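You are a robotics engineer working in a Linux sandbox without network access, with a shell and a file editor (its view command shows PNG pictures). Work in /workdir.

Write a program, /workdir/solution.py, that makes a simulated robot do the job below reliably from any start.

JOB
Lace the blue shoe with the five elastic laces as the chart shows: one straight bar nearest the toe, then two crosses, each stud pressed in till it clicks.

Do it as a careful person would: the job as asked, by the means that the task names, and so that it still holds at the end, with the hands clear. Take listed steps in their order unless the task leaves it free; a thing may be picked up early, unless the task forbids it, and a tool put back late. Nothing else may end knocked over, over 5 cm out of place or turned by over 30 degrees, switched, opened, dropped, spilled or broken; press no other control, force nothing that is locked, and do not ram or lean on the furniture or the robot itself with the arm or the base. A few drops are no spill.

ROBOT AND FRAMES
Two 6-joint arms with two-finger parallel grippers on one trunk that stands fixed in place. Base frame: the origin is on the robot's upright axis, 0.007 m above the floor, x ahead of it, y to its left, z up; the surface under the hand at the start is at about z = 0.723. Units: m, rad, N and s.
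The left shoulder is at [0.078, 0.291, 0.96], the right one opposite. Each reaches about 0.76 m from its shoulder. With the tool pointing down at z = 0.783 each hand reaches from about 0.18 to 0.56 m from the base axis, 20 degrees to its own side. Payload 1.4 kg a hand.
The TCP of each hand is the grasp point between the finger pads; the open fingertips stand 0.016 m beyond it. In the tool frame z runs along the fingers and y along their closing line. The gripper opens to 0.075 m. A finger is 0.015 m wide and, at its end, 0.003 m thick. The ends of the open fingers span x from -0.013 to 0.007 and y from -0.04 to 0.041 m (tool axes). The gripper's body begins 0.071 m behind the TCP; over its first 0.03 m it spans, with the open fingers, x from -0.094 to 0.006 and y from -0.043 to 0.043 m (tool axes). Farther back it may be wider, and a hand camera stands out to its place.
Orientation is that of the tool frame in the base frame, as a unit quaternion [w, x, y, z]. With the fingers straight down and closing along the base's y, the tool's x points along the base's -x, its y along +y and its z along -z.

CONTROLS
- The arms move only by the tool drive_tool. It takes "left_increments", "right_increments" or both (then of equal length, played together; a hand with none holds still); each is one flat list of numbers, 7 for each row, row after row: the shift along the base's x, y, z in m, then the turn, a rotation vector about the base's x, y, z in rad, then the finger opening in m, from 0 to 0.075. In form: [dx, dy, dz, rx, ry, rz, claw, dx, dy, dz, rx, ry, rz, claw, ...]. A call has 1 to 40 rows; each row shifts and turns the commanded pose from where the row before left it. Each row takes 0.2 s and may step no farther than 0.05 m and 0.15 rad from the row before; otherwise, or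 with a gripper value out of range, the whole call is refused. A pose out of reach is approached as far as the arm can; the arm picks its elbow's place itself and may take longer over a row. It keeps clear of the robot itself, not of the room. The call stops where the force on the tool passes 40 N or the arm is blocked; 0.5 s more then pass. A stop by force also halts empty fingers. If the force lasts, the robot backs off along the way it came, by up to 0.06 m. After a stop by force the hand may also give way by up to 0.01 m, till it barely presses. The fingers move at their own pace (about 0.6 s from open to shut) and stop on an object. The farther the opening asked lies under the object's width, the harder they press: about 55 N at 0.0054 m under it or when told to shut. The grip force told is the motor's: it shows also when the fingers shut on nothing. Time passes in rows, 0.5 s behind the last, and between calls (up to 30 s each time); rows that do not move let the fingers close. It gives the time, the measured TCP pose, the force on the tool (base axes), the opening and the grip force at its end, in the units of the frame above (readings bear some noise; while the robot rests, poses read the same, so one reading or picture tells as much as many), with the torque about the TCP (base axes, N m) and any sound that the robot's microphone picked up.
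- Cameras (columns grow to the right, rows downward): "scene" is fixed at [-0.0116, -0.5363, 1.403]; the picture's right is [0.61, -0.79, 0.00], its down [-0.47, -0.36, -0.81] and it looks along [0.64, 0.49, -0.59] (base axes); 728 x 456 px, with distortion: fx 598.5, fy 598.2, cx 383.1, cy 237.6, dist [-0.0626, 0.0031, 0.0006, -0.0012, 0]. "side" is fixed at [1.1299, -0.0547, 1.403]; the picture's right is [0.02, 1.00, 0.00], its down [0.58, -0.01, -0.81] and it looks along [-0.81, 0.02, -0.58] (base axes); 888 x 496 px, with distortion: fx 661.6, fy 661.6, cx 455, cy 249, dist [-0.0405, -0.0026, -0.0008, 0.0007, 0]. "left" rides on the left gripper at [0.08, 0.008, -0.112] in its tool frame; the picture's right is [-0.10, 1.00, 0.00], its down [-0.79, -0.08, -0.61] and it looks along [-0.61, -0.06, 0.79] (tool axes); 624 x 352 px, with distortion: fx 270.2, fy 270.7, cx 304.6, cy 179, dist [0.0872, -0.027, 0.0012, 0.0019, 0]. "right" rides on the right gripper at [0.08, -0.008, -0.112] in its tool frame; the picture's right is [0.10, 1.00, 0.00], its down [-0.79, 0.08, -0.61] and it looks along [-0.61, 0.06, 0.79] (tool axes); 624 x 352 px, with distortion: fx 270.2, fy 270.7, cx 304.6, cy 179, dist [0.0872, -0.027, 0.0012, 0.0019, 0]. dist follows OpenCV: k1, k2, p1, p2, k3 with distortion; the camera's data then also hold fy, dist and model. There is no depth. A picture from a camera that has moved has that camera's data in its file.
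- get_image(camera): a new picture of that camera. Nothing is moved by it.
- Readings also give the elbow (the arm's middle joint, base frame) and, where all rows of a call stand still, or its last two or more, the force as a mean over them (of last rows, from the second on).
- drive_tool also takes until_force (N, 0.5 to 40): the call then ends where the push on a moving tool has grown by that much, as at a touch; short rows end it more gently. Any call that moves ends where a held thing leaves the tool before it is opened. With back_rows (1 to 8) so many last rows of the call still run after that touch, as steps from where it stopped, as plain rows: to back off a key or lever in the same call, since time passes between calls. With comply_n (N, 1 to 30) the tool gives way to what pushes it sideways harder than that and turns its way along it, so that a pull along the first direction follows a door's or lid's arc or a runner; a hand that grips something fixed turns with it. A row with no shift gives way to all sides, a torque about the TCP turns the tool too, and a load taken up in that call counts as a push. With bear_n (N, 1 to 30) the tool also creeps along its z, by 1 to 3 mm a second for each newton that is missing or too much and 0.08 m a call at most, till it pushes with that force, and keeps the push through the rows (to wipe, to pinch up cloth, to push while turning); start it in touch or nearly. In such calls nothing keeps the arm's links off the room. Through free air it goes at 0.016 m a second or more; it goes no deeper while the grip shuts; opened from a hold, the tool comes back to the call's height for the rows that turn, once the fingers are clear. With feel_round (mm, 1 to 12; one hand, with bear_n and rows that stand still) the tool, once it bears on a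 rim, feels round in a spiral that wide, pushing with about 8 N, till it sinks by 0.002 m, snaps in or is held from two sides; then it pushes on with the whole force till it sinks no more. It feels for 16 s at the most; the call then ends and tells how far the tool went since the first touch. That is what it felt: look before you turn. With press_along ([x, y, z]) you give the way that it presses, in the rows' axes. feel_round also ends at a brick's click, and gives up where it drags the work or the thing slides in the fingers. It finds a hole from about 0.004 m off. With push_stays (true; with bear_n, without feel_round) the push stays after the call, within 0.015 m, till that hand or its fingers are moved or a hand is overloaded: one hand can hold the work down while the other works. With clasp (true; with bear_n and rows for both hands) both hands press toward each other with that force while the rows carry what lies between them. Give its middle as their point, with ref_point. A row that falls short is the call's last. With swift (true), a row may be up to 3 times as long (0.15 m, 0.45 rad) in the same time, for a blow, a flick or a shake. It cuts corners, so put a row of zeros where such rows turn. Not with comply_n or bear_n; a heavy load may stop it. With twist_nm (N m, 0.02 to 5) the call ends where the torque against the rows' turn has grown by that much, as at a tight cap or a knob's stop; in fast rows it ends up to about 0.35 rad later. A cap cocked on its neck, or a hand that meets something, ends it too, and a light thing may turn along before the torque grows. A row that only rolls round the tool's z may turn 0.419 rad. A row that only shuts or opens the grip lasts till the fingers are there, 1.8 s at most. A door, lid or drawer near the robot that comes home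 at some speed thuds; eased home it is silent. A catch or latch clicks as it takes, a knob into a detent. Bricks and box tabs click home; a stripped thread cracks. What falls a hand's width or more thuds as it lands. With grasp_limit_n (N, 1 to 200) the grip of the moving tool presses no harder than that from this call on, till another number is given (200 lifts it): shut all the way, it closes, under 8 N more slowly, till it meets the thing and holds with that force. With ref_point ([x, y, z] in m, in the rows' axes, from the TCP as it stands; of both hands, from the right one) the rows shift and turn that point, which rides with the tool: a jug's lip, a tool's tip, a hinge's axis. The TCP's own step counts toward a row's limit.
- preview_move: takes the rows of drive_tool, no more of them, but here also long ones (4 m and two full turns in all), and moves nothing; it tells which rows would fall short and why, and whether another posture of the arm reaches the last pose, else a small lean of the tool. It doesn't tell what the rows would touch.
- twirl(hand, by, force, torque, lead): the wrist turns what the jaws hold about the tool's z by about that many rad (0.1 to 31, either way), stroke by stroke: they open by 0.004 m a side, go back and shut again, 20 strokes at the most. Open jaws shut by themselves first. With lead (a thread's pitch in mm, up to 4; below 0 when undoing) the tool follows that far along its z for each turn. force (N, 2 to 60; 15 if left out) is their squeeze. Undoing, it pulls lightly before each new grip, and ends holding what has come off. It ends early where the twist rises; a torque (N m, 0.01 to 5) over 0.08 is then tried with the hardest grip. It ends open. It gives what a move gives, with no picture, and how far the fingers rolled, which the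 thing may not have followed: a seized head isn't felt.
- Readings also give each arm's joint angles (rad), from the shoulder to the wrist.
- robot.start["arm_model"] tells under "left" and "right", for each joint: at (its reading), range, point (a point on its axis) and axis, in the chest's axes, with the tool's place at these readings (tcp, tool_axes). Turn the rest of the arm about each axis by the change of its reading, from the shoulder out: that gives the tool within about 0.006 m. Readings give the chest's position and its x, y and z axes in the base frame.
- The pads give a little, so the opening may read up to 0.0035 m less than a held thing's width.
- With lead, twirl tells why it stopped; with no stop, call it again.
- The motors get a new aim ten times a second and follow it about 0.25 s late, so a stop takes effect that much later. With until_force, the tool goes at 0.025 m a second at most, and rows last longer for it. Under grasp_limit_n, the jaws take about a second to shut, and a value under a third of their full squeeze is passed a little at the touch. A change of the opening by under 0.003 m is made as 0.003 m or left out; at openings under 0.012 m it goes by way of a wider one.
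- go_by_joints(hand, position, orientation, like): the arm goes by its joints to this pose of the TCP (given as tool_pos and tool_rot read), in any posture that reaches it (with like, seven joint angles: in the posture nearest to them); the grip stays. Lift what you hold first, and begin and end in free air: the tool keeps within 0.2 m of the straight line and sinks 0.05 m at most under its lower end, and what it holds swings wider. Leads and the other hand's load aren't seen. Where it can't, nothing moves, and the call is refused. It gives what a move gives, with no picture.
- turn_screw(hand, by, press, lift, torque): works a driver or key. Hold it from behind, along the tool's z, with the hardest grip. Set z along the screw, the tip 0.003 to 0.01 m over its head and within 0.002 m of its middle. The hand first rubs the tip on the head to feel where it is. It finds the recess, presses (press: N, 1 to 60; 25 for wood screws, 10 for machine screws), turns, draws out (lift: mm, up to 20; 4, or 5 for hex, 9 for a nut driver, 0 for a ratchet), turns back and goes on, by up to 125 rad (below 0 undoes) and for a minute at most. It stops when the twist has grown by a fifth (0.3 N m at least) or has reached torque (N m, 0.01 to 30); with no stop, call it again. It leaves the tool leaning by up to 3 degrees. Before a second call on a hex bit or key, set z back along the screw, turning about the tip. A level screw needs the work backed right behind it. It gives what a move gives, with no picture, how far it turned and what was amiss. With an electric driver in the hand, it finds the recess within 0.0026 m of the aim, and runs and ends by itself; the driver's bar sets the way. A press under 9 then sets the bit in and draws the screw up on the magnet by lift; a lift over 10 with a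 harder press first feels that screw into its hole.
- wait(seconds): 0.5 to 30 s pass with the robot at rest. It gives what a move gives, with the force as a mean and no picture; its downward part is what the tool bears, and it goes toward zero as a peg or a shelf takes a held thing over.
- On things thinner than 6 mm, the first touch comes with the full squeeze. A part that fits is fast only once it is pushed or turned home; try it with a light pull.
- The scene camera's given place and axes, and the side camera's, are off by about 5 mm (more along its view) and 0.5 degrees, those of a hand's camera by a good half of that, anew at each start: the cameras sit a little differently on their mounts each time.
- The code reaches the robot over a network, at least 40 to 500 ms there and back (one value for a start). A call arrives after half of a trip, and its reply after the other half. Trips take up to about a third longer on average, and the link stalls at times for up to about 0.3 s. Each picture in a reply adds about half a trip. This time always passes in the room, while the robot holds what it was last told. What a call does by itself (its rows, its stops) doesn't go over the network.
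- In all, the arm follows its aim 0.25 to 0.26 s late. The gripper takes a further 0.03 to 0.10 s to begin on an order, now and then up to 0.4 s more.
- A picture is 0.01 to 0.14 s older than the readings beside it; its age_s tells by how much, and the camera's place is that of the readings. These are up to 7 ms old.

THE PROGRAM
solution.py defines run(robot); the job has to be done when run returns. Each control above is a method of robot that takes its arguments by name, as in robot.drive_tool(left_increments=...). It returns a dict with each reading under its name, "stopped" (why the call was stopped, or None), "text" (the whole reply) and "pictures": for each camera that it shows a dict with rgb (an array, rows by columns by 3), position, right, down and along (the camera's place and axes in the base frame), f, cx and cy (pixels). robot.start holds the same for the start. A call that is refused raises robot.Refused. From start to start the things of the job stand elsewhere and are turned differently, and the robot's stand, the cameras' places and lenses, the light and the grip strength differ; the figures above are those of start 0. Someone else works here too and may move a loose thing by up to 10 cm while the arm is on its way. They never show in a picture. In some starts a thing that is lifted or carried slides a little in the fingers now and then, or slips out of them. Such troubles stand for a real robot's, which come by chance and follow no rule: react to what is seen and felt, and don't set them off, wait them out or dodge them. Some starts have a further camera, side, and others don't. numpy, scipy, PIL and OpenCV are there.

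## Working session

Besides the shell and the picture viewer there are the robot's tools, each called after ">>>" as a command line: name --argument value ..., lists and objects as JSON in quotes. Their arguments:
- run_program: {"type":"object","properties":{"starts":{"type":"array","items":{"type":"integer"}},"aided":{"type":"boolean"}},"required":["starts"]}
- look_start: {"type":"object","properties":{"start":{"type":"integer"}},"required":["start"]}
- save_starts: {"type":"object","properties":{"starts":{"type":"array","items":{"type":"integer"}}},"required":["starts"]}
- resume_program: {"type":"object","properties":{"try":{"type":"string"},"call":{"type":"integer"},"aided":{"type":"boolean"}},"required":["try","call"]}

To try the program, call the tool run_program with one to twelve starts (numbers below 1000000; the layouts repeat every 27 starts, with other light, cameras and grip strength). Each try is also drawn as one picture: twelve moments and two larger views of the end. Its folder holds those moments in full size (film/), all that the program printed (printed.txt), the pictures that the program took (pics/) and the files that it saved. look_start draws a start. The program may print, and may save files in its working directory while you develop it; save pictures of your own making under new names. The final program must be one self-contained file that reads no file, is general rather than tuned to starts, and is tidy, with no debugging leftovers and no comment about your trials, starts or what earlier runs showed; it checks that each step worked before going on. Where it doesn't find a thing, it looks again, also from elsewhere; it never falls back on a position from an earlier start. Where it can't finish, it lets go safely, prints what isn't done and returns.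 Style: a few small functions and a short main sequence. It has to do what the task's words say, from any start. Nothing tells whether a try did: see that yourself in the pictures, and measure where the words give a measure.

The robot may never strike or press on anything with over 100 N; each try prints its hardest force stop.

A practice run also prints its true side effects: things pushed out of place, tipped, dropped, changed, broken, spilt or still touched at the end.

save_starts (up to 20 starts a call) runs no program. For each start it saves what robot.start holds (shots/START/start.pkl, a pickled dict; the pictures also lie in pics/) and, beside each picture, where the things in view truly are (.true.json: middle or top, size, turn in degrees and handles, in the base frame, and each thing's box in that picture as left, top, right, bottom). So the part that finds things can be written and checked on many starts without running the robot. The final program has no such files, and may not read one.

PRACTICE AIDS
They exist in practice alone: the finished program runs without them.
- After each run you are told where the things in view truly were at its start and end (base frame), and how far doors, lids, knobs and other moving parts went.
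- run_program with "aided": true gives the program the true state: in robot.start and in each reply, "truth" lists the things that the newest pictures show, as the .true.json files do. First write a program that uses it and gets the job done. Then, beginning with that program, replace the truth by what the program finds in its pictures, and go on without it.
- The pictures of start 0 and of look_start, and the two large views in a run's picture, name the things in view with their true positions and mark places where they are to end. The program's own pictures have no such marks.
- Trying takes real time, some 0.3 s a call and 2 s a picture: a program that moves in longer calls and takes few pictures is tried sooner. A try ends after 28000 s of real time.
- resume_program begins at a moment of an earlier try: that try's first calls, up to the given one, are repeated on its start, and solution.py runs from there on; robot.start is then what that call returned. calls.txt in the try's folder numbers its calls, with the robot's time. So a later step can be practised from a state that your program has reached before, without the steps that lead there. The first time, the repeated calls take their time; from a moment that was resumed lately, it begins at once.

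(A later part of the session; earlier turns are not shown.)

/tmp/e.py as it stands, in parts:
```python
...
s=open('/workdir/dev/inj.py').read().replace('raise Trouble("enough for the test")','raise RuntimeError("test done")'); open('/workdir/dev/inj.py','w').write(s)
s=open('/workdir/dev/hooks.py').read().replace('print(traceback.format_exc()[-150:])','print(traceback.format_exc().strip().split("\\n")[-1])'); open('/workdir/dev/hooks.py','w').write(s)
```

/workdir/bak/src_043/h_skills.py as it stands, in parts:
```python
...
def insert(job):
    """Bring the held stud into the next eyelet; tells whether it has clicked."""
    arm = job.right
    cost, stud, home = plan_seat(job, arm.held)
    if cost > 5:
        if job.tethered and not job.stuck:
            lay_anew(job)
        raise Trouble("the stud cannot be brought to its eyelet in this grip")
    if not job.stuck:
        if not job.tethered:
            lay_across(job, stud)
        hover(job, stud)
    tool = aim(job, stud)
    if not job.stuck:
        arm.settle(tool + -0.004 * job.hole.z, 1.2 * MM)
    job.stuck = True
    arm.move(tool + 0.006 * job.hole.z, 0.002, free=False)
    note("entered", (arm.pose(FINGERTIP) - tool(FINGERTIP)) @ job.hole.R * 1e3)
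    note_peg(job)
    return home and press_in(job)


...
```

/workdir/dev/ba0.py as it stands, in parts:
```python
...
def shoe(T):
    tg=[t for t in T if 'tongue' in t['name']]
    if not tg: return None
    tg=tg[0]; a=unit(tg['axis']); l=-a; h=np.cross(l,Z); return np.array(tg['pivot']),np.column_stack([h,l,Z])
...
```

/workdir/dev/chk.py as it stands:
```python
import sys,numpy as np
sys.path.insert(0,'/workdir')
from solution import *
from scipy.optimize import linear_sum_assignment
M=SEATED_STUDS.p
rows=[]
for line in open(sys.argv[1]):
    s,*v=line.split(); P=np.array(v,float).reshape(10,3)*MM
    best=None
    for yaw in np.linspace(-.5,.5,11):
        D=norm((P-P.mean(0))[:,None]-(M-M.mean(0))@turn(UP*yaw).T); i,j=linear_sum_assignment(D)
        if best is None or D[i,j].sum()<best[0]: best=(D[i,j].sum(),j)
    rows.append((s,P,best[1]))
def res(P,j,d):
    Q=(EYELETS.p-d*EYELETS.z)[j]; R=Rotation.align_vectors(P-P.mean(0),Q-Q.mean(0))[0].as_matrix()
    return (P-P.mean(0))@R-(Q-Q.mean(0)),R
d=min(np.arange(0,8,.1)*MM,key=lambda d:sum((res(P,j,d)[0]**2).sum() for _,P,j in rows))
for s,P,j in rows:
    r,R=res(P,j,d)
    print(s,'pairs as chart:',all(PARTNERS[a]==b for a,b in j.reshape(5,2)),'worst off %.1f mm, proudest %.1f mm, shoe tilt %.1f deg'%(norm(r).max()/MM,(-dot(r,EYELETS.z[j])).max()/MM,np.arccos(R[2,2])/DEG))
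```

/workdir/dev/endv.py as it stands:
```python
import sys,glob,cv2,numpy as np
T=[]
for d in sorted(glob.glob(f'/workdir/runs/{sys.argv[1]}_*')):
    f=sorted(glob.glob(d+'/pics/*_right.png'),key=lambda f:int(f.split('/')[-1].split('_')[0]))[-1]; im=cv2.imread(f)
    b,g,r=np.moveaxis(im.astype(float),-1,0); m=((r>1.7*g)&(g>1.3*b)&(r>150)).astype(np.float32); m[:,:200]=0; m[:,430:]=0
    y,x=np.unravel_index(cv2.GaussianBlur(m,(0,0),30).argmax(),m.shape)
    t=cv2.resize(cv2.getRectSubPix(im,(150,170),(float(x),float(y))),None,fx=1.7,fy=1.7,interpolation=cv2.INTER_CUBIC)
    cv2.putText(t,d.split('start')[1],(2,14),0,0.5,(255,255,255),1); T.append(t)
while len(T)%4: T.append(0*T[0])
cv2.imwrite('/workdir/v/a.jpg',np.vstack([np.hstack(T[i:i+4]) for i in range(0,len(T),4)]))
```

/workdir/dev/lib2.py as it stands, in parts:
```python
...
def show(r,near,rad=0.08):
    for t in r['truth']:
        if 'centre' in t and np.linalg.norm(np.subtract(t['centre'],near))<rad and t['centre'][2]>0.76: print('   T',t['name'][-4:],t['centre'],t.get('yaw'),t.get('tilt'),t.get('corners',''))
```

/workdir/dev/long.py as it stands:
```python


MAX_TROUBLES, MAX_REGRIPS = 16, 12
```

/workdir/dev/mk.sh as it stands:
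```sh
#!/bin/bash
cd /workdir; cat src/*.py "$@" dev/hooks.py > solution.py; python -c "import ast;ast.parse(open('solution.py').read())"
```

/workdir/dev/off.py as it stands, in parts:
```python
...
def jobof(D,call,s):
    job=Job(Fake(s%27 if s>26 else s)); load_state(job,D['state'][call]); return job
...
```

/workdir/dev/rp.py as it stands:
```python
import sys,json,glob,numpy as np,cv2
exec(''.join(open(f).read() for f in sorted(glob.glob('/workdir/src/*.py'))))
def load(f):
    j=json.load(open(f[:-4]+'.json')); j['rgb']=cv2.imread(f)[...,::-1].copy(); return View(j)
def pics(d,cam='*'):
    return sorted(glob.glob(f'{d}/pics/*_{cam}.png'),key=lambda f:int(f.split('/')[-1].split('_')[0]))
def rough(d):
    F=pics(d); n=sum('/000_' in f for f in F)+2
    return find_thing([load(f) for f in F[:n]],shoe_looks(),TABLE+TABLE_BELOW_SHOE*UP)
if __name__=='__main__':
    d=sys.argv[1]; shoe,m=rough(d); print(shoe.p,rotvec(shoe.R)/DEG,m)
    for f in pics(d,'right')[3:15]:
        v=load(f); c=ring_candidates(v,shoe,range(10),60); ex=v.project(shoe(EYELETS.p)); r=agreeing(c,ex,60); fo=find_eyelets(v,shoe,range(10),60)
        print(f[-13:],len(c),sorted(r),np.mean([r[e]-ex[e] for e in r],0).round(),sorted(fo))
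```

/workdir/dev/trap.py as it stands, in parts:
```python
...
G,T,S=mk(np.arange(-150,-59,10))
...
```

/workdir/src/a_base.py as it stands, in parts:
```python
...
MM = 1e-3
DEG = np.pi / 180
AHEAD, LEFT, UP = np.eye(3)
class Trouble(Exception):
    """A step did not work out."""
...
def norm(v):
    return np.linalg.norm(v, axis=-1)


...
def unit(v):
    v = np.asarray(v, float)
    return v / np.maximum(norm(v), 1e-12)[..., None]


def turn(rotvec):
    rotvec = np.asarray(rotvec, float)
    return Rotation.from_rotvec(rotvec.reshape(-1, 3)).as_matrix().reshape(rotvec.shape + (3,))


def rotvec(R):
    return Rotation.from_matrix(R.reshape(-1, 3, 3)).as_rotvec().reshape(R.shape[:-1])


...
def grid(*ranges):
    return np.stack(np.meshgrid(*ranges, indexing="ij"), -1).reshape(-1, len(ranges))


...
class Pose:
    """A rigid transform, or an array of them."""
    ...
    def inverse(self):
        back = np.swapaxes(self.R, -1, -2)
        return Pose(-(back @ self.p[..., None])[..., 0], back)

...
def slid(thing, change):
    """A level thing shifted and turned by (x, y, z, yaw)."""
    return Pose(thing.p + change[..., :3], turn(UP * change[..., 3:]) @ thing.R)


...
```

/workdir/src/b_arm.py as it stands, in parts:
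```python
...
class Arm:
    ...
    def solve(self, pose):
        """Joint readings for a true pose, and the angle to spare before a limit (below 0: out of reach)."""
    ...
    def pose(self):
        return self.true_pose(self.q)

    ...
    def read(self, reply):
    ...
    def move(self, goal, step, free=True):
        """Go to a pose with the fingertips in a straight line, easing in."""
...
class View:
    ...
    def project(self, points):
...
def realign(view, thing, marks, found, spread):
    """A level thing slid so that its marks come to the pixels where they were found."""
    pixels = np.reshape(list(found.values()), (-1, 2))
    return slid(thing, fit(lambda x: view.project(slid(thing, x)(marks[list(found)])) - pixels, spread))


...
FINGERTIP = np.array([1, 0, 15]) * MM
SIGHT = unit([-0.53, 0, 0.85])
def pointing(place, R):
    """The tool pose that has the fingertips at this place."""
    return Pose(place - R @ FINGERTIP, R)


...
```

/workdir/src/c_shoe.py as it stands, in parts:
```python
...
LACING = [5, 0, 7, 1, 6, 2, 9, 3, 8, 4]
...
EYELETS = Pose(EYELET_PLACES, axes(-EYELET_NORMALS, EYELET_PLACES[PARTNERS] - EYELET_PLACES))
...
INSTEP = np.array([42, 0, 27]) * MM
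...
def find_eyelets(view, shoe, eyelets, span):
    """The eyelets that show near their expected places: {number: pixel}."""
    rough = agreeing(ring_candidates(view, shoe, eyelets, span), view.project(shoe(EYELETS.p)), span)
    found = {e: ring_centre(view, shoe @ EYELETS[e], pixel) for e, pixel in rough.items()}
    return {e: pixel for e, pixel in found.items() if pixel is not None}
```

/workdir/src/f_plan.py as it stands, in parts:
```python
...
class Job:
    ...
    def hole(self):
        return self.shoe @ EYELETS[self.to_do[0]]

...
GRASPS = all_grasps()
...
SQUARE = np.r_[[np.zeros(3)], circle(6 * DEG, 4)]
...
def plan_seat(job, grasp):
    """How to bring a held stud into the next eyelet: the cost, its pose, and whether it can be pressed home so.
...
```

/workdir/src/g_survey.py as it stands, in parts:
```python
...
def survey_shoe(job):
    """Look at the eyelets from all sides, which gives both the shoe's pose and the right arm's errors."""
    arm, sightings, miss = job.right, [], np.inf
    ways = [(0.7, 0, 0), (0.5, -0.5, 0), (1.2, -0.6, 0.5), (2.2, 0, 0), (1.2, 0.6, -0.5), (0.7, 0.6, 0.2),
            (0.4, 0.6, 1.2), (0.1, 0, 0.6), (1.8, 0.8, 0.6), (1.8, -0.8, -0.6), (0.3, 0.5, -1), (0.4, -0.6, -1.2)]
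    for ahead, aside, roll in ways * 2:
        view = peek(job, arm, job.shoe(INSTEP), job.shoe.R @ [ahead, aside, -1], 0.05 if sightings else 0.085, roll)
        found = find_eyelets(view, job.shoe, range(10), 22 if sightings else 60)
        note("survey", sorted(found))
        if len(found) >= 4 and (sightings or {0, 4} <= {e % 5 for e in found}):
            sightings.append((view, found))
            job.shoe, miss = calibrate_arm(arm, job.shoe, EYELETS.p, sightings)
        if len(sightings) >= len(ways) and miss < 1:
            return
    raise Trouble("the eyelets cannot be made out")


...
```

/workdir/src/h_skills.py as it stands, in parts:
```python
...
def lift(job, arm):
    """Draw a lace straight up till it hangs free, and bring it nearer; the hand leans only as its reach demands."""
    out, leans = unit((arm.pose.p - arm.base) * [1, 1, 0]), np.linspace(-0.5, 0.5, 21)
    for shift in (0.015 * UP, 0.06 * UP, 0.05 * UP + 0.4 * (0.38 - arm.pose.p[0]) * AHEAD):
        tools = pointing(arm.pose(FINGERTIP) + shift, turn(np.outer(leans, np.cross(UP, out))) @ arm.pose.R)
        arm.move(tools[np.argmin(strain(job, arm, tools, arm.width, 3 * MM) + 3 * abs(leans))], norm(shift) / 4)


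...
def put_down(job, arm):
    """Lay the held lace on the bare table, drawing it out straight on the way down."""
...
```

```bash
cd /workdir && python - <<'E'
p='src/c_shoe.py'; s=open(p).read()
old='''    return {e: pixel for e, pixel in found.items() if pixel is not None}
'''
new=old+'''

def first_eyelets(view, shoe):
    """The same for a shoe whose distance and turn are only roughly known; none unless both end rows show."""
    sight = unit(shoe(INSTEP) - view.pose.p)
    tries = [find_eyelets(view, slid(shoe, np.r_[far * sight, yaw]), range(10), 60)
             for far, yaw in grid(np.linspace(-0.06, 0.04, 6), [-0.12, 0, 0.12])]
    return max((found for found in tries if len(found) >= 5 and {0, 4} <= {e % 5 for e in found}), key=len, default={})
'''
assert s.count(old)==1; open(p,'w').write(s.replace(old,new))
p='src/g_survey.py'; s=open(p).read()
old='''        found = find_eyelets(view, job.shoe, range(10), 22 if sightings else 60)
        if len(found) >= 4 and (sightings or {0, 4} <= {e % 5 for e in found}):
'''
new='''        found = find_eyelets(view, job.shoe, range(10), 22) if sightings else first_eyelets(view, job.shoe)
        if len(found) >= 4:
'''
print(s.count(old))
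if s.count(old)==1: open(p,'w').write(s.replace(old,new))
E
grep -n -A16 "^def survey_shoe" src/g_survey.py
cat > dev/rp3.py <<'E'
exec(open('/workdir/dev/rp.py').read().split("if __name__")[0])
import pickle,time,collections
rng=np.random.default_rng(1); C=collections.Counter(); t=time.time(); n=0
for d,f,r,_ in pickle.load(open('/tmp/first.pkl','rb')):
    v=load(f); shoe=Pose(*r); ref=first_eyelets(v,shoe)
    if len(ref)<8: print(d,'few',sorted(ref))
    true=realign(v,shoe,EYELETS.p,ref,[.1,.1,.1,.5]); ex=v.project(true(EYELETS.p))
    worst=max(norm(ref[e]-ex[e]) for e in ref)
    if worst>2.5: print(d,'bad fit',worst)
    C['plain',len(ref)]+=1
    for k in range(6):
        x=rng.normal(0,[.012,.012,.015,.07]); fo=first_eyelets(v,slid(shoe,x)); n+=1
        wrong=sum(norm(fo[e]-ex[e])>4 for e in fo)
        C['perturbed','none' if not fo else 'wrong' if wrong else 'ok']+=1
        if wrong or not fo: print(d[-5:],((slid(shoe,x).p-true.p)/MM).round(),round(x[3]/DEG),sorted(fo),wrong)
print(sorted(C.items(),key=str),(time.time()-t)/n)
E
timeout 570 python dev/rp3.py
```

```text
0
55:def survey_shoe(job):
56-    """Look at the eyelets from all sides, which gives both the shoe's pose and the right arm's errors."""
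57-    arm, sightings, miss = job.right, [], np.inf
58-    ways = [(0.7, 0, 0), (0.5, -0.5, 0), (1.2, -0.6, 0.5), (2.2, 0, 0), (1.2, 0.6, -0.5), (0.7, 0.6, 0.2),
59-            (0.4, 0.6, 1.2), (0.1, 0, 0.6), (1.8, 0.8, 0.6), (1.8, -0.8, -0.6), (0.3, 0.5, -1), (0.4, -0.6, -1.2)]
60-    for ahead, aside, roll in ways * 2:
61-        view = peek(job, arm, job.shoe(INSTEP), job.shoe.R @ [ahead, aside, -1], 0.05 if sightings else 0.085, roll)
62-        found = find_eyelets(view, job.shoe, range(10), 22 if sightings else 60)
63-        note("survey", sorted(found))
64-        if len(found) >= 4 and (sightings or {0, 4} <= {e % 5 for e in found}):
65-            sightings.append((view, found))
66-            job.shoe, miss = calibrate_arm(arm, job.shoe, EYELETS.p, sightings)
67-        if len(sightings) >= len(ways) and miss < 1:
68-            return
69-    raise Trouble("the eyelets cannot be made out")
70-
71-
runs/058_start20002 bad fit 15.39195238227602
20002 [-33. -22.  -1.] -2 [0, 1, 2, 3, 5, 6, 7, 8, 9] 1
20002 [ 2.  3. 34.] -4 [0, 1, 2, 3, 4, 5, 6, 7, 8, 9] 1
20002 [-16.  -8.   1.] -4 [0, 1, 2, 3, 4, 5, 6, 7, 8, 9] 1
20002 [-2.  2.  2.] -2 [0, 1, 2, 3, 4, 5, 6, 7, 8, 9] 1
20003 [ 10.  -3. -21.] -1 [0, 1, 2, 3, 4, 5, 6, 7, 8, 9] 1
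20004 [ 20.  15. -33.] 0 [0, 1, 2, 3, 4, 5, 6, 7, 8] 1
20006 [ 22. -12. -28.] 2 [0, 1, 2, 3, 4, 5, 6, 7, 8, 9] 1
20008 [  1.  -1. -25.] 12 [0, 1, 2, 3, 5, 6, 7, 8, 9] 1
20009 [  6.   5. -13.] -4 [0, 1, 2, 3, 4, 5, 6, 7, 8] 1
20013 [  2.   4. -23.] -3 [0, 1, 2, 3, 4, 6, 7, 8, 9] 1
20014 [ -3. -10.  -0.] 0 [0, 1, 2, 3, 4, 5, 6, 7, 8, 9] 1
20014 [ 3. -8. -8.] -2 [0, 1, 2, 3, 4, 5, 6, 7, 8, 9] 1
20014 [  2. -13.  -8.] -1 [0, 1, 2, 3, 4, 5, 6, 7, 8, 9] 1
20014 [ 10. -16.  15.] 0 [0, 1, 2, 3, 4, 5, 6, 7, 8, 9] 1
20015 [-24.   4. -19.] -2 [0, 1, 2, 3, 4, 5, 6, 7, 8, 9] 1
20015 [-1.  1. 14.] -1 [0, 1, 2, 3, 4, 5, 6, 7, 8, 9] 1
20017 [-21.   5.   9.] 2 [0, 1, 2, 3, 4, 5, 6, 7, 8, 9] 1
runs/059_start20019 bad fit 16.745946370651858
20019 [ 23.   9. -16.] -3 [0, 1, 2, 3, 4, 5, 6, 7, 8] 1
20019 [ 10.   8. -29.] -5 [0, 1, 2, 3, 4, 5, 6, 7, 8, 9] 1
20019 [ 13.  12. -19.] 0 [0, 1, 2, 3, 4, 5, 6, 7, 8, 9] 1
20019 [13. 33.  1.] -1 [0, 1, 2, 3, 4, 5, 6, 7, 8, 9] 2
20020 [ -3.   6. -12.] -1 [0, 1, 2, 3, 4, 5, 6, 7, 8, 9] 1
20021 [ 13.   7. -16.] -2 [0, 1, 2, 3, 4, 5, 6, 7, 8, 9] 1
30007 [ 17.   4. -12.] 2 [0, 1, 2, 3, 4, 5, 6, 7, 8] 1
30009 [-12.  -6.   5.] -2 [0, 1, 2, 3, 4, 5, 6, 7, 8, 9] 1
30009 [ -2. -25.  14.] -3 [0, 1, 2, 3, 4, 5, 6, 7, 8, 9] 1
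runs/061_start30011 bad fit 15.338347761624961
30012 [  2.  30. -10.] 4 [0, 1, 2, 3, 4, 5, 6, 7, 8, 9] 1
30012 [-19.  -2. -14.] -4 [0, 1, 2, 3, 4, 5, 6, 7, 8, 9] 2
30012 [-7. -5.  4.] -7 [0, 1, 2, 3, 4, 5, 6, 7, 8, 9] 1
30014 [-14. -26. -13.] -9 [0, 1, 2, 3, 4, 5, 6, 7, 8, 9] 1
30015 [-19. -17.  10.] -1 [0, 1, 2, 3, 4, 5, 6, 7, 8, 9] 1
30015 [-14.   3. -48.] -7 [0, 1, 2, 3, 4, 5, 6, 7, 8, 9] 1
30015 [  1.  25. -28.] 0 [0, 1, 2, 3, 4, 5, 6, 7, 8, 9] 1
runs/061_start30016 bad fit 16.04844708358053
30016 [  1.  12. -21.] -2 [0, 1, 2, 3, 4, 5, 6, 7, 8, 9] 1
30016 [ 15.   2. -16.] 3 [0, 1, 2, 3, 4, 5, 6, 7, 8, 9] 1
30016 [ 5.  6. -9.] -5 [0, 1, 2, 3, 4, 5, 6, 7, 8] 3
30016 [  5.  -6. -15.] 0 [0, 1, 2, 3, 4, 5, 6, 7, 8, 9] 1
30017 [-23.  20. -15.] 3 [0, 1, 2, 3, 4, 5, 6, 7, 8, 9] 1
30018 [ 25.  10. -23.] 6 [0, 1, 2, 3, 5, 6, 7, 8, 9] 1
30019 [ -2. -28.  -3.] -4 [0, 1, 2, 3, 5, 6, 7, 8, 9] 1
30020 [  2. -13. -15.] 0 [0, 1, 2, 3, 4, 5, 6, 7, 8, 9] 1
30020 [ -5. -15. -23.] -6 [0, 1, 2, 3, 4, 5, 6, 7, 8, 9] 1
30021 [ 10.   5. -48.] -3 [0, 1, 2, 3, 4, 5, 6, 7, 8, 9] 1
30022 [-12. -14. -10.] 1 [0, 1, 2, 3, 4, 5, 6, 7, 8, 9] 1
30024 [  4.  10. -19.] 3 [0, 1, 2, 3, 4, 5, 6, 7, 8, 9] 1
30024 [-10. -22. -25.] -7 [0, 1, 2, 3, 4, 5, 6, 7, 8, 9] 1
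30024 [38.  0. -6.] 2 [0, 1, 2, 3, 4, 5, 6, 7, 8, 9] 1
runs/062_start30025 bad fit 15.844570490211046
30025 [  6.  -9. -22.] -2 [0, 1, 2, 3, 4, 5, 6, 7, 8, 9] 1
30025 [-15. -22. -16.] -12 [0, 1, 2, 3, 4, 5, 6, 7, 8, 9] 3
runs/062_start30026 bad fit 15.398256973530293
30026 [-21.  13. -14.] 1 [0, 1, 2, 3, 4, 5, 6, 7, 8, 9] 1
30029 [  3. -11.   7.] 1 [0, 1, 2, 3, 4, 5, 6, 7, 8, 9] 1
[(('perturbed', 'ok'), 237), (('perturbed', 'wrong'), 51), (('plain', 10), 42), (('plain', 8), 1), (('plain', 9), 5)] 0.5508295545975367
```

```bash
cd /workdir && python - <<'E'
p='src/c_shoe.py'; s=open(p).read()
i=s.index('def first_eyelets'); j=s.index('default={})\n',i)+len('default={})\n')
s=s[:i]+'''def first_eyelets(view, shoe):
    """The same for a shoe whose distance and turn are only roughly known; none unless both end rows show."""
    sight, best = unit(shoe(INSTEP) - view.pose.p), {}
    for far, yaw in grid(np.linspace(-0.06, 0.04, 6), [-0.12, 0, 0.12]):
        guess = slid(shoe, np.r_[far * sight, yaw])
        guess = realign(view, guess, EYELETS.p, find_eyelets(view, guess, range(10), 60), [0.05, 0.05, 0.03, 0.3])
        found = find_eyelets(view, guess, range(10), 8)
        if len(found) > max(len(best), 4) and {0, 4} <= {e % 5 for e in found}:
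            best = found
    return best
'''+s[j:]
open(p,'w').write(s)
p='src/g_survey.py'; s=open(p).read()
for a,b in [("find_eyelets(view, job.shoe, range(10), 22 if sightings else 60)","find_eyelets(view, job.shoe, range(10), 22) if sightings else first_eyelets(view, job.shoe)"),
            ("if len(found) >= 4 and (sightings or {0, 4} <= {e % 5 for e in found}):","if len(found) >= 4:")]:
    assert s.count(a)==1; s=s.replace(a,b)
open(p,'w').write(s)
E
timeout 570 python dev/rp3.py | tail -25
```

```text
[(('perturbed', 'ok'), 288), (('plain', 10), 38), (('plain', 8), 1), (('plain', 9), 9)] 1.0453566478358374
```

```bash
cd /workdir && cat > /tmp/e62.txt <<'E'
30018 508 -365 833 523 -319 841 493 -365 825 492 -320 825 523 -365 842 507 -320 833 540 -365 850 556 -317 850 556 -366 852 539 -319 849
30019 444 -351 831 448 -306 831 459 -353 839 478 -309 847 474 -354 848 463 -307 839 491 -355 856 512 -310 857 508 -359 858 494 -310 856
30020 481 -369 830 483 -324 829 496 -370 838 513 -325 846 511 -370 846 498 -324 837 527 -371 854 546 -324 855 544 -373 856 529 -325 854
30021 496 -297 830 494 -252 830 511 -296 838 524 -250 847 527 -296 847 509 -251 838 543 -295 855 557 -246 856 560 -296 857 540 -249 855
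30022 491 -350 830 492 -305 830 506 -351 839 522 -306 847 521 -351 847 507 -305 838 537 -352 855 555 -305 856 554 -354 857 538 -306 855
30023 410 -420 828 438 -381 836 395 -415 820 409 -372 820 424 -424 836 423 -376 828 439 -429 844 470 -389 845 456 -436 847 453 -386 844
30024 464 -317 825 464 -272 825 479 -317 833 494 -272 841 494 -318 842 479 -271 833 510 -317 850 527 -270 851 527 -319 852 510 -271 850
30025 505 -350 850 527 -304 852 474 -346 835 494 -302 843 459 -344 826 464 -300 826 489 -348 843 479 -301 834 521 -354 852 510 -304 851
30026 490 -222 856 485 -172 855 502 -174 856 474 -216 855 458 -212 846 455 -164 838 429 -204 830 440 -161 830 443 -208 838 470 -168 846
30027 408 -394 819 419 -350 819 423 -398 827 448 -357 835 437 -402 836 433 -354 827 453 -405 843 481 -364 845 469 -411 846 464 -361 844
30029 497 -347 817 506 -302 817 512 -350 825 536 -308 834 527 -353 834 521 -305 825 543 -356 842 568 -312 843 560 -361 844 552 -311 842
E
python dev/chk.py /tmp/e62.txt; rm -rf __pycache__; grep wait runs/062_start30026/calls.txt | tr '\n' ';'; python - <<'E'
import glob,json
d='/workdir/runs/062_start30026'
F=sorted(glob.glob(d+'/pics/*.png'),key=lambda f:int(f.split('/')[-1].split('_')[0]))
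print(' '.join(f.split('/')[-1][:-4].replace('_right','').replace('_left','L').replace('_scene','S') for f in F if int(f.split('/')[-1].split('_')[0])>420))
E
python dev/endv.py 062
```

```text
30018 pairs as chart: True worst off 1.0 mm, proudest 0.5 mm, shoe tilt 1.0 deg
30019 pairs as chart: True worst off 0.9 mm, proudest 0.5 mm, shoe tilt 0.4 deg
30020 pairs as chart: True worst off 0.8 mm, proudest 0.4 mm, shoe tilt 0.8 deg
30021 pairs as chart: True worst off 0.7 mm, proudest 0.5 mm, shoe tilt 0.3 deg
30022 pairs as chart: True worst off 1.1 mm, proudest 0.4 mm, shoe tilt 0.4 deg
30023 pairs as chart: True worst off 1.1 mm, proudest 0.5 mm, shoe tilt 0.6 deg
30024 pairs as chart: True worst off 1.0 mm, proudest 0.7 mm, shoe tilt 0.6 deg
30025 pairs as chart: True worst off 1.0 mm, proudest 0.7 mm, shoe tilt 0.2 deg
30026 pairs as chart: True worst off 0.7 mm, proudest 0.4 mm, shoe tilt 0.1 deg
30027 pairs as chart: True worst off 1.0 mm, proudest 0.7 mm, shoe tilt 0.3 deg
30029 pairs as chart: True worst off 1.1 mm, proudest 0.4 mm, shoe tilt 0.3 deg
433 1040.2 s wait;439 1048.4 s wait;497 1196.8 s wait;503 1205.0 s wait;835 2074.3 s wait;841 2082.5 s wait;422 424 428 440 442 445 447 449 451 453 455 457 461 463 466 468 470 472 474 476 478 493 495 497 499 501 503 505 507 511 516 520L 524L 528 530 532 534 536 539 541 543 545 559 561 563 566 568 570 572 574 578 580 582 584 586 590 592 599 612L 614L 616L 618L 621L 624L 626L 630L 644L 646L 648L 650L 652L 655L 657L 660L 666L 669 671 674 676 679 688 701 704 706 708 710 713 716 719 722 731 733 735 738 740 743 745 748 751 762 764L 769L 773L 778L 784L 787 789 792 794 798 807 818 820 822 825 827 829 831 833 836 838 844 847 859 861 863 866 868 870 872 874 877 879 883 884 893
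```

View /workdir/v/a.jpg

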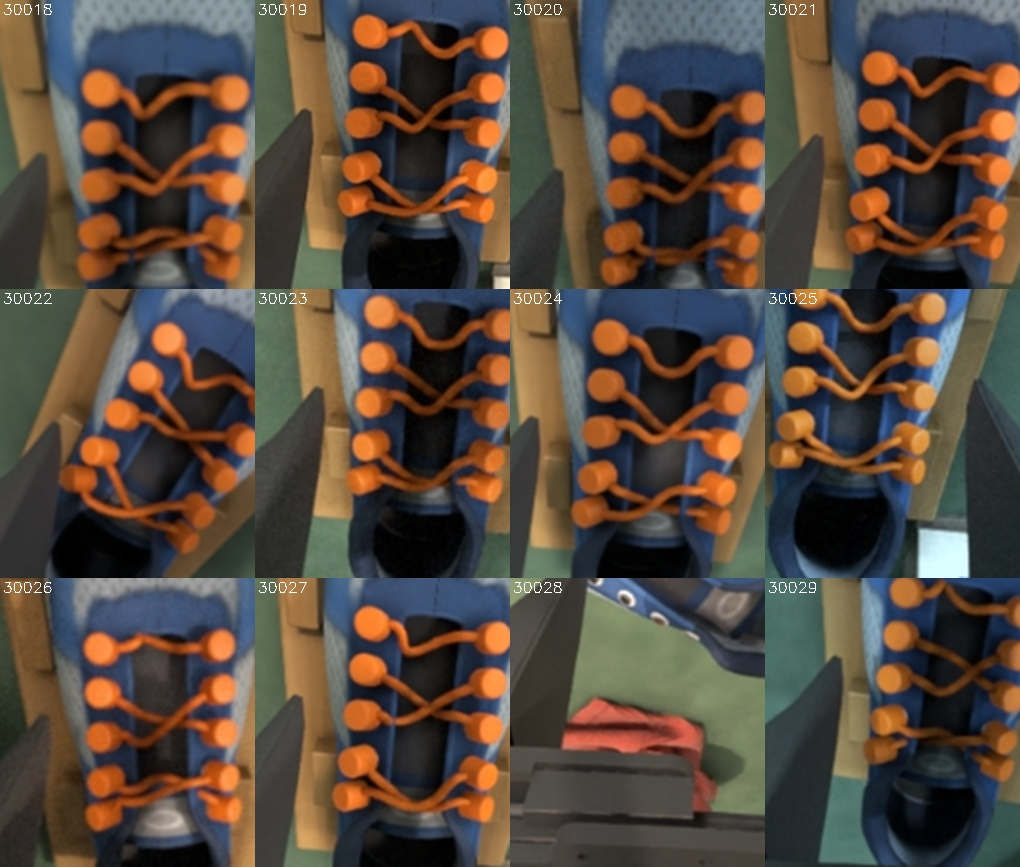

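```bash
cd /workdir && python - <<'E'
import cv2,numpy as np
d='/workdir/runs/062_start30026/pics/'
T=[]
for n in ['428','440','442','445','451','463','468','516','545']:
    t=cv2.resize(cv2.imread(d+n+'_right.png')[0:270,160:460],None,fx=1.1,fy=1.1,interpolation=cv2.INTER_CUBIC); cv2.putText(t,n,(2,14),0,.5,(255,255,255),1); T.append(t)
cv2.imwrite('/workdir/v/a.jpg',np.vstack([np.hstack(T[i:i+3]) for i in range(0,9,3)]))
E
```

```text
(no output)
```

View /workdir/v/a.jpg

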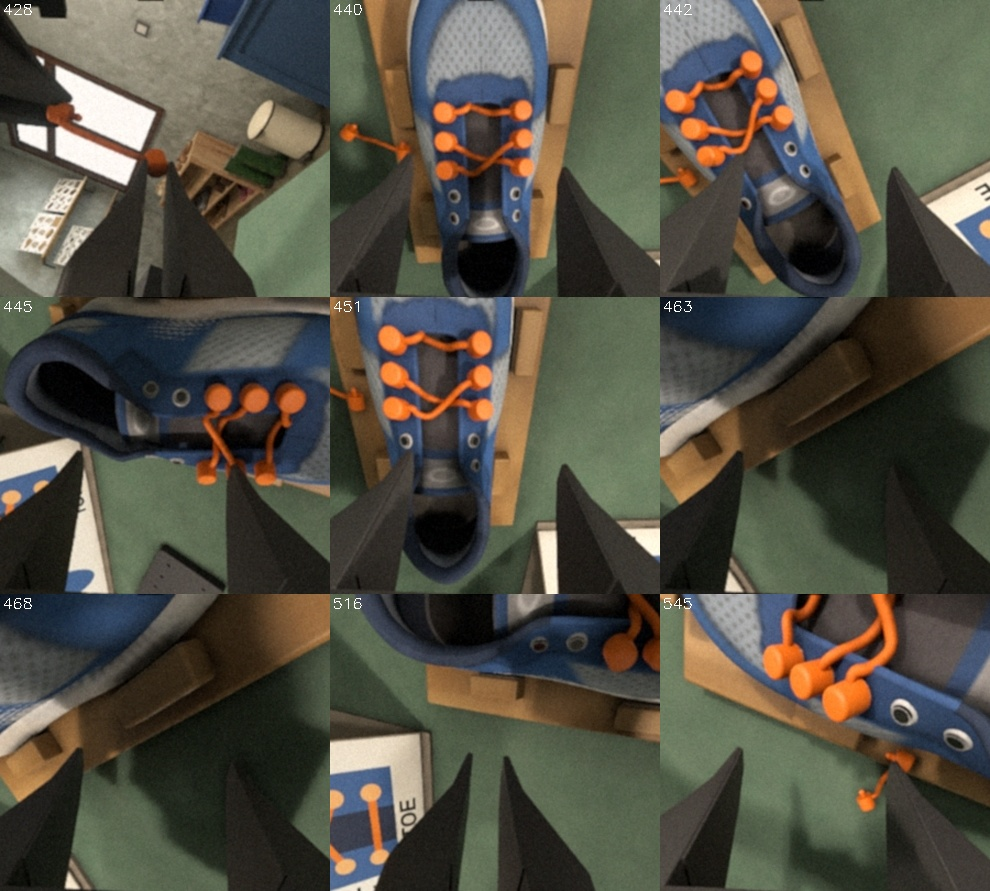

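```bash
cd /workdir && sed -n '/^def hover/,$p' src/h_skills.py; cat dev/off.py | head -40; for f in $(grep -l "Taking a new grip" runs/05[0-9]_*/out.txt runs/060_*/out.txt); do grep -H "Taking a new grip" $f | cut -c1-110; done | sed 's/.*Taking/Taking/' | sort | uniq -c
```

```text
def hover(job, stud):
    """Hold the stud short of this pose, where it leaves its eyelet in sight."""
    tool = stud @ job.right.held.inverse() + -0.015 * stud.z
    aside = tool.R @ np.cross(SIGHT, LEFT)
    travel(job, job.right, tool + np.clip(0.0135 + 0.02 * stud.z @ aside, 0, 0.013) * aside, 0.008, 2 * MM)


def aim(job, stud):
    """Look at the held stud and the eyelets; gives the tool pose that has the peg's tip at the mouth of the next."""
    arm = job.right
    view = arm.look()
    check_held(arm, view)
    found = find_eyelets(view, job.shoe, job.to_do, 10)
    shoe = realign(view, job.shoe, EYELETS.p, found, [2 * MM, 2 * MM, MM, 0.005])
    note("aim", job.to_do[0], sorted(found), (shoe.p - job.shoe.p) * 1e3, "cost", *np.insert(np.array(plan_seat(job, arm.held)[::2], object), 1, "home"), "turn", rotvec(job.hole.R.T @ stud.R) / DEG, "stuck" * int(job.stuck))
    note_peg(job)
    return Pose(shoe(EYELETS.p[job.to_do[0]]), stud.R) @ Pose(-PEG_TIP) @ arm.held.inverse()


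def enter(job, tool):
    """Set the peg into the eyelet; where it slides off the rim instead, raise it and aim against the slide."""
    arm, hole = job.right, job.hole
    lowest = (hole.inverse() @ tool @ arm.held)(STUD_POINTS)[:, 2]
    for tries_left in (2, 1, 0):
        arm.settle(tool + -(0.004 + lowest.max() - lowest[-1]) * hole.z, 1.2 * MM)
        arm.move(tool + 0.006 * hole.z, 0.002, free=False)
        gone = ((arm.pose @ arm.held)(PEG_TIP) - (tool @ arm.held)(PEG_TIP)) @ hole.R
        note("entered", gone * 1e3)
        note_peg(job)
        job.stuck = arm.clicked or norm(gone[:2]) < 3.4 * MM
        if job.stuck:
            return
        if tries_left:
            arm.move(arm.pose + -(gone[2] + 0.006) * hole.z, 0.003)
            tool += -1.2 * MM * hole.R @ unit(gone * [1, 1, 0])
    raise Trouble("the peg keeps missing its eyelet")


def insert(job):
    """Bring the held stud into the next eyelet, and press it home if the grip allows."""
    arm = job.right
    cost, stud, home = plan_seat(job, arm.held)
    if cost > 5.5:
        if job.laid and not job.stuck:
            lay_anew(job)
        raise Trouble("the stud cannot be brought to its eyelet in this grip")
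    if not job.laid:
        lay_across(job)
    if job.stuck:
        arm.move(aim(job, stud) + 0.006 * job.hole.z, 0.002, free=False)
        note("entered", np.zeros(3))
    else:
        hover(job, stud)
        enter(job, aim(job, stud))
    if home:
        press_in(job)


def seat(job):
    """Press the stud in the right hand into the next eyelet; if it will not go in, give it up for a new grip."""
    arm, job.regrips = job.right, job.regrips + 1
    try:
        insert(job)
    except Trouble as trouble:
        print(f"Taking a new grip: {trouble}.")
        note_trouble(job)
        if arm.holding and not job.laid:
            return put_down(job, arm)
    if arm.clicked and job.stuck:
        job.seated, job.astray, job.regrips = job.seated + job.to_do[:1], None, 0
    note_truth(arm.pose(FINGERTIP), 0.012)
    job.stuck = arm.clicked = False
    let_go(job, arm)
    check_shoe(job)


import sys,json,glob,re
sys.path.insert(0,'/workdir/dev')
def run(r): pass
for _f in sorted(glob.glob('/workdir/src/*.py')): exec(compile(open(_f).read(),_f,'exec'))
exec(open('/workdir/dev/hooks.py').read())
from mont import mont
def start(s): return pickle.load(open(f'/workdir/shots/{s}/start.pkl','rb'))
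class Fake:
    def __init__(s,n): s.start=start(n)
def rundir(n,s=None): return glob.glob(f'/workdir/runs/{int(n):03d}_*'+(f'start{s}' if s is not None else ''))[0]
def load(n,s=None): return pickle.load(open(rundir(n,s)+'/log.pkl','rb'))
ARMS={k:Arm(Fake(0),k) for k in('left','right')}
def viewof(e):
    p=dict(e['pic']); p['rgb']=cv2.imdecode(p['rgb'],1); v=View(p)
    if 'q' in e: v.q=e['q']; v.tool=Pose(*e['tool']) if 'tool' in e else Pose(*e.get('lean',()))@ARMS[e['cam']].forward(e['q']+e['offset'])@Pose(e.get('shift',np.zeros(3))); v.pose=v.tool@Pose(*e['mount']); v.width=e['width']
    return v
def drawstud(view,studs,reach=0.022,k=6,edges=False,at=None):
    at=studs[0].p if at is None else at
    half=int(reach/view.pixel_size(at)); c=view.project(at).round()-half; k=300/(2*half+1) if k is None or k==6 else k
    im=cv2.resize(cv2.getRectSubPix(view.rgb,(2*half+1,)*2,tuple(c+half)),None,fx=k,fy=k,interpolation=cv2.INTER_CUBIC).clip(0,255).astype(np.uint8)[:,:,::-1].copy()
    if edges:
        P=Patch(view,at,(half-0.5)*view.pixel_size(at)); m=cv2.resize(P.to_edge,im.shape[:2])<P.size*0.22; im[m]=(255,255,255)
    for s,col in zip(studs,[(0,255,0),(255,0,255),(255,255,0)]):
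        pts,w=stud_outline(s,view.pose.p)
        for p,ww in zip((view.project(pts)-c+0.5)*k-0.5,w):
            if ww>0.1: cv2.circle(im,tuple((p*8).astype(int)),10,col,-1,cv2.LINE_AA,3)
    return im
def jobof(D,call,s):
    job=Job(Fake(s%27 if s>26 else s)); load_state(job,D['state'][call]); return job
def gname(g): 
    th=np.arctan2(-g.z[0],g.z[2]); R=turn(LEFT*th)@g.R; return 'phi %d th %d'%(round(np.arctan2(R[1,0],R[0,0])/DEG),round(th/DEG))
```

```bash
cd /workdir && python - <<'E'
p='src/h_skills.py'; s=open(p).read()
i=s.index('def hover'); j=s.index('def aim')
s=s[:i]+'''def hover(job, stud):
    """Hold the stud short of this pose, where it leaves its eyelet in sight; the hand leans if its reach demands."""
    arm = job.right
    tool = stud @ arm.held.inverse() + -0.015 * stud.z
    aside = tool.R @ np.cross(SIGHT, LEFT)
    place = tool(FINGERTIP) + np.clip(0.0135 + 0.02 * stud.z @ aside, 0, 0.013) * aside
    tools = pointing(place, turn(np.r_[SQUARE, 2 * SQUARE]) @ tool.R)
    travel(job, arm, tools[np.argmax(arm.solve(tools)[1] > 0)], 0.008, 2 * MM)


'''+s[j:]
for a,b in [("        if job.laid and not job.stuck:\n            lay_anew","        if job.tethered and not job.stuck:\n            lay_anew"),
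 ("""        if arm.holding and not job.laid:
            return put_down(job, arm)
""","""        if arm.holding and not (job.tethered or job.stuck):  # let go here, the lace would fall
            if job.laid:
                job.laid = False
                lift(job, arm)
            return put_down(job, arm)
""")]:
    assert s.count(a)==1; s=s.replace(a,b)
open(p,'w').write(s)
E
cat > dev/hv.py <<'E'
exec(open('/workdir/dev/off.py').read())
import collections
C=collections.Counter(); rng=np.random.default_rng(0)
def travel(job,arm,goal,*a):
    global G; G=goal
for d in sorted(glob.glob('/workdir/runs/05[89]_*')):
    s=int(d.split('start')[1]); D=pickle.load(open(d+'/log.pkl','rb')); job=jobof(D,sorted(D['state'])[-2],s); job.laid=True; job.regrips=1
    for n in range(10):
        job.seated=LACING[:n]
        for k in rng.choice(np.flatnonzero(GRASPS.z[:,2]>.6),10):
            job.right.held=GRASPS[k]; c,stud,home=plan_seat(job,GRASPS[k])
            if c>5.5: continue
            hover(job,stud); lean=norm(rotvec(G.R@(stud@GRASPS[k].inverse()).R.T))
            C[round(lean/DEG),bool(job.right.solve(G)[1]>0)]+=1
print(C)
E
timeout 500 python dev/hv.py
cat > dev/inj2.py <<'E'


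_hover2, _enter2, DONE2 = hover, enter, set()


def hover(job, stud):
    if len(job.seated) == 6 and "h" not in DONE2:
        DONE2.add("h")
        raise Trouble("INJECTED before hover")
    _hover2(job, stud)


def enter(job, tool):
    n = len(job.seated)
    if n in (4, 8) and n not in DONE2:
        DONE2.add(n)
        job.right.move(tool + (-0.005 * job.hole.x - 0.004 * job.hole.z), 0.004)
        job.right.move(tool + (-0.005 * job.hole.x + 0.004 * job.hole.z), 0.002, free=False)
        raise Trouble("INJECTED miss")
    _enter2(job, tool)
E
dev/mk.sh dev/long.py dev/inj2.py && echo built
```

```text
Counter({(0, True): 2389, (6, True): 9})
built
```

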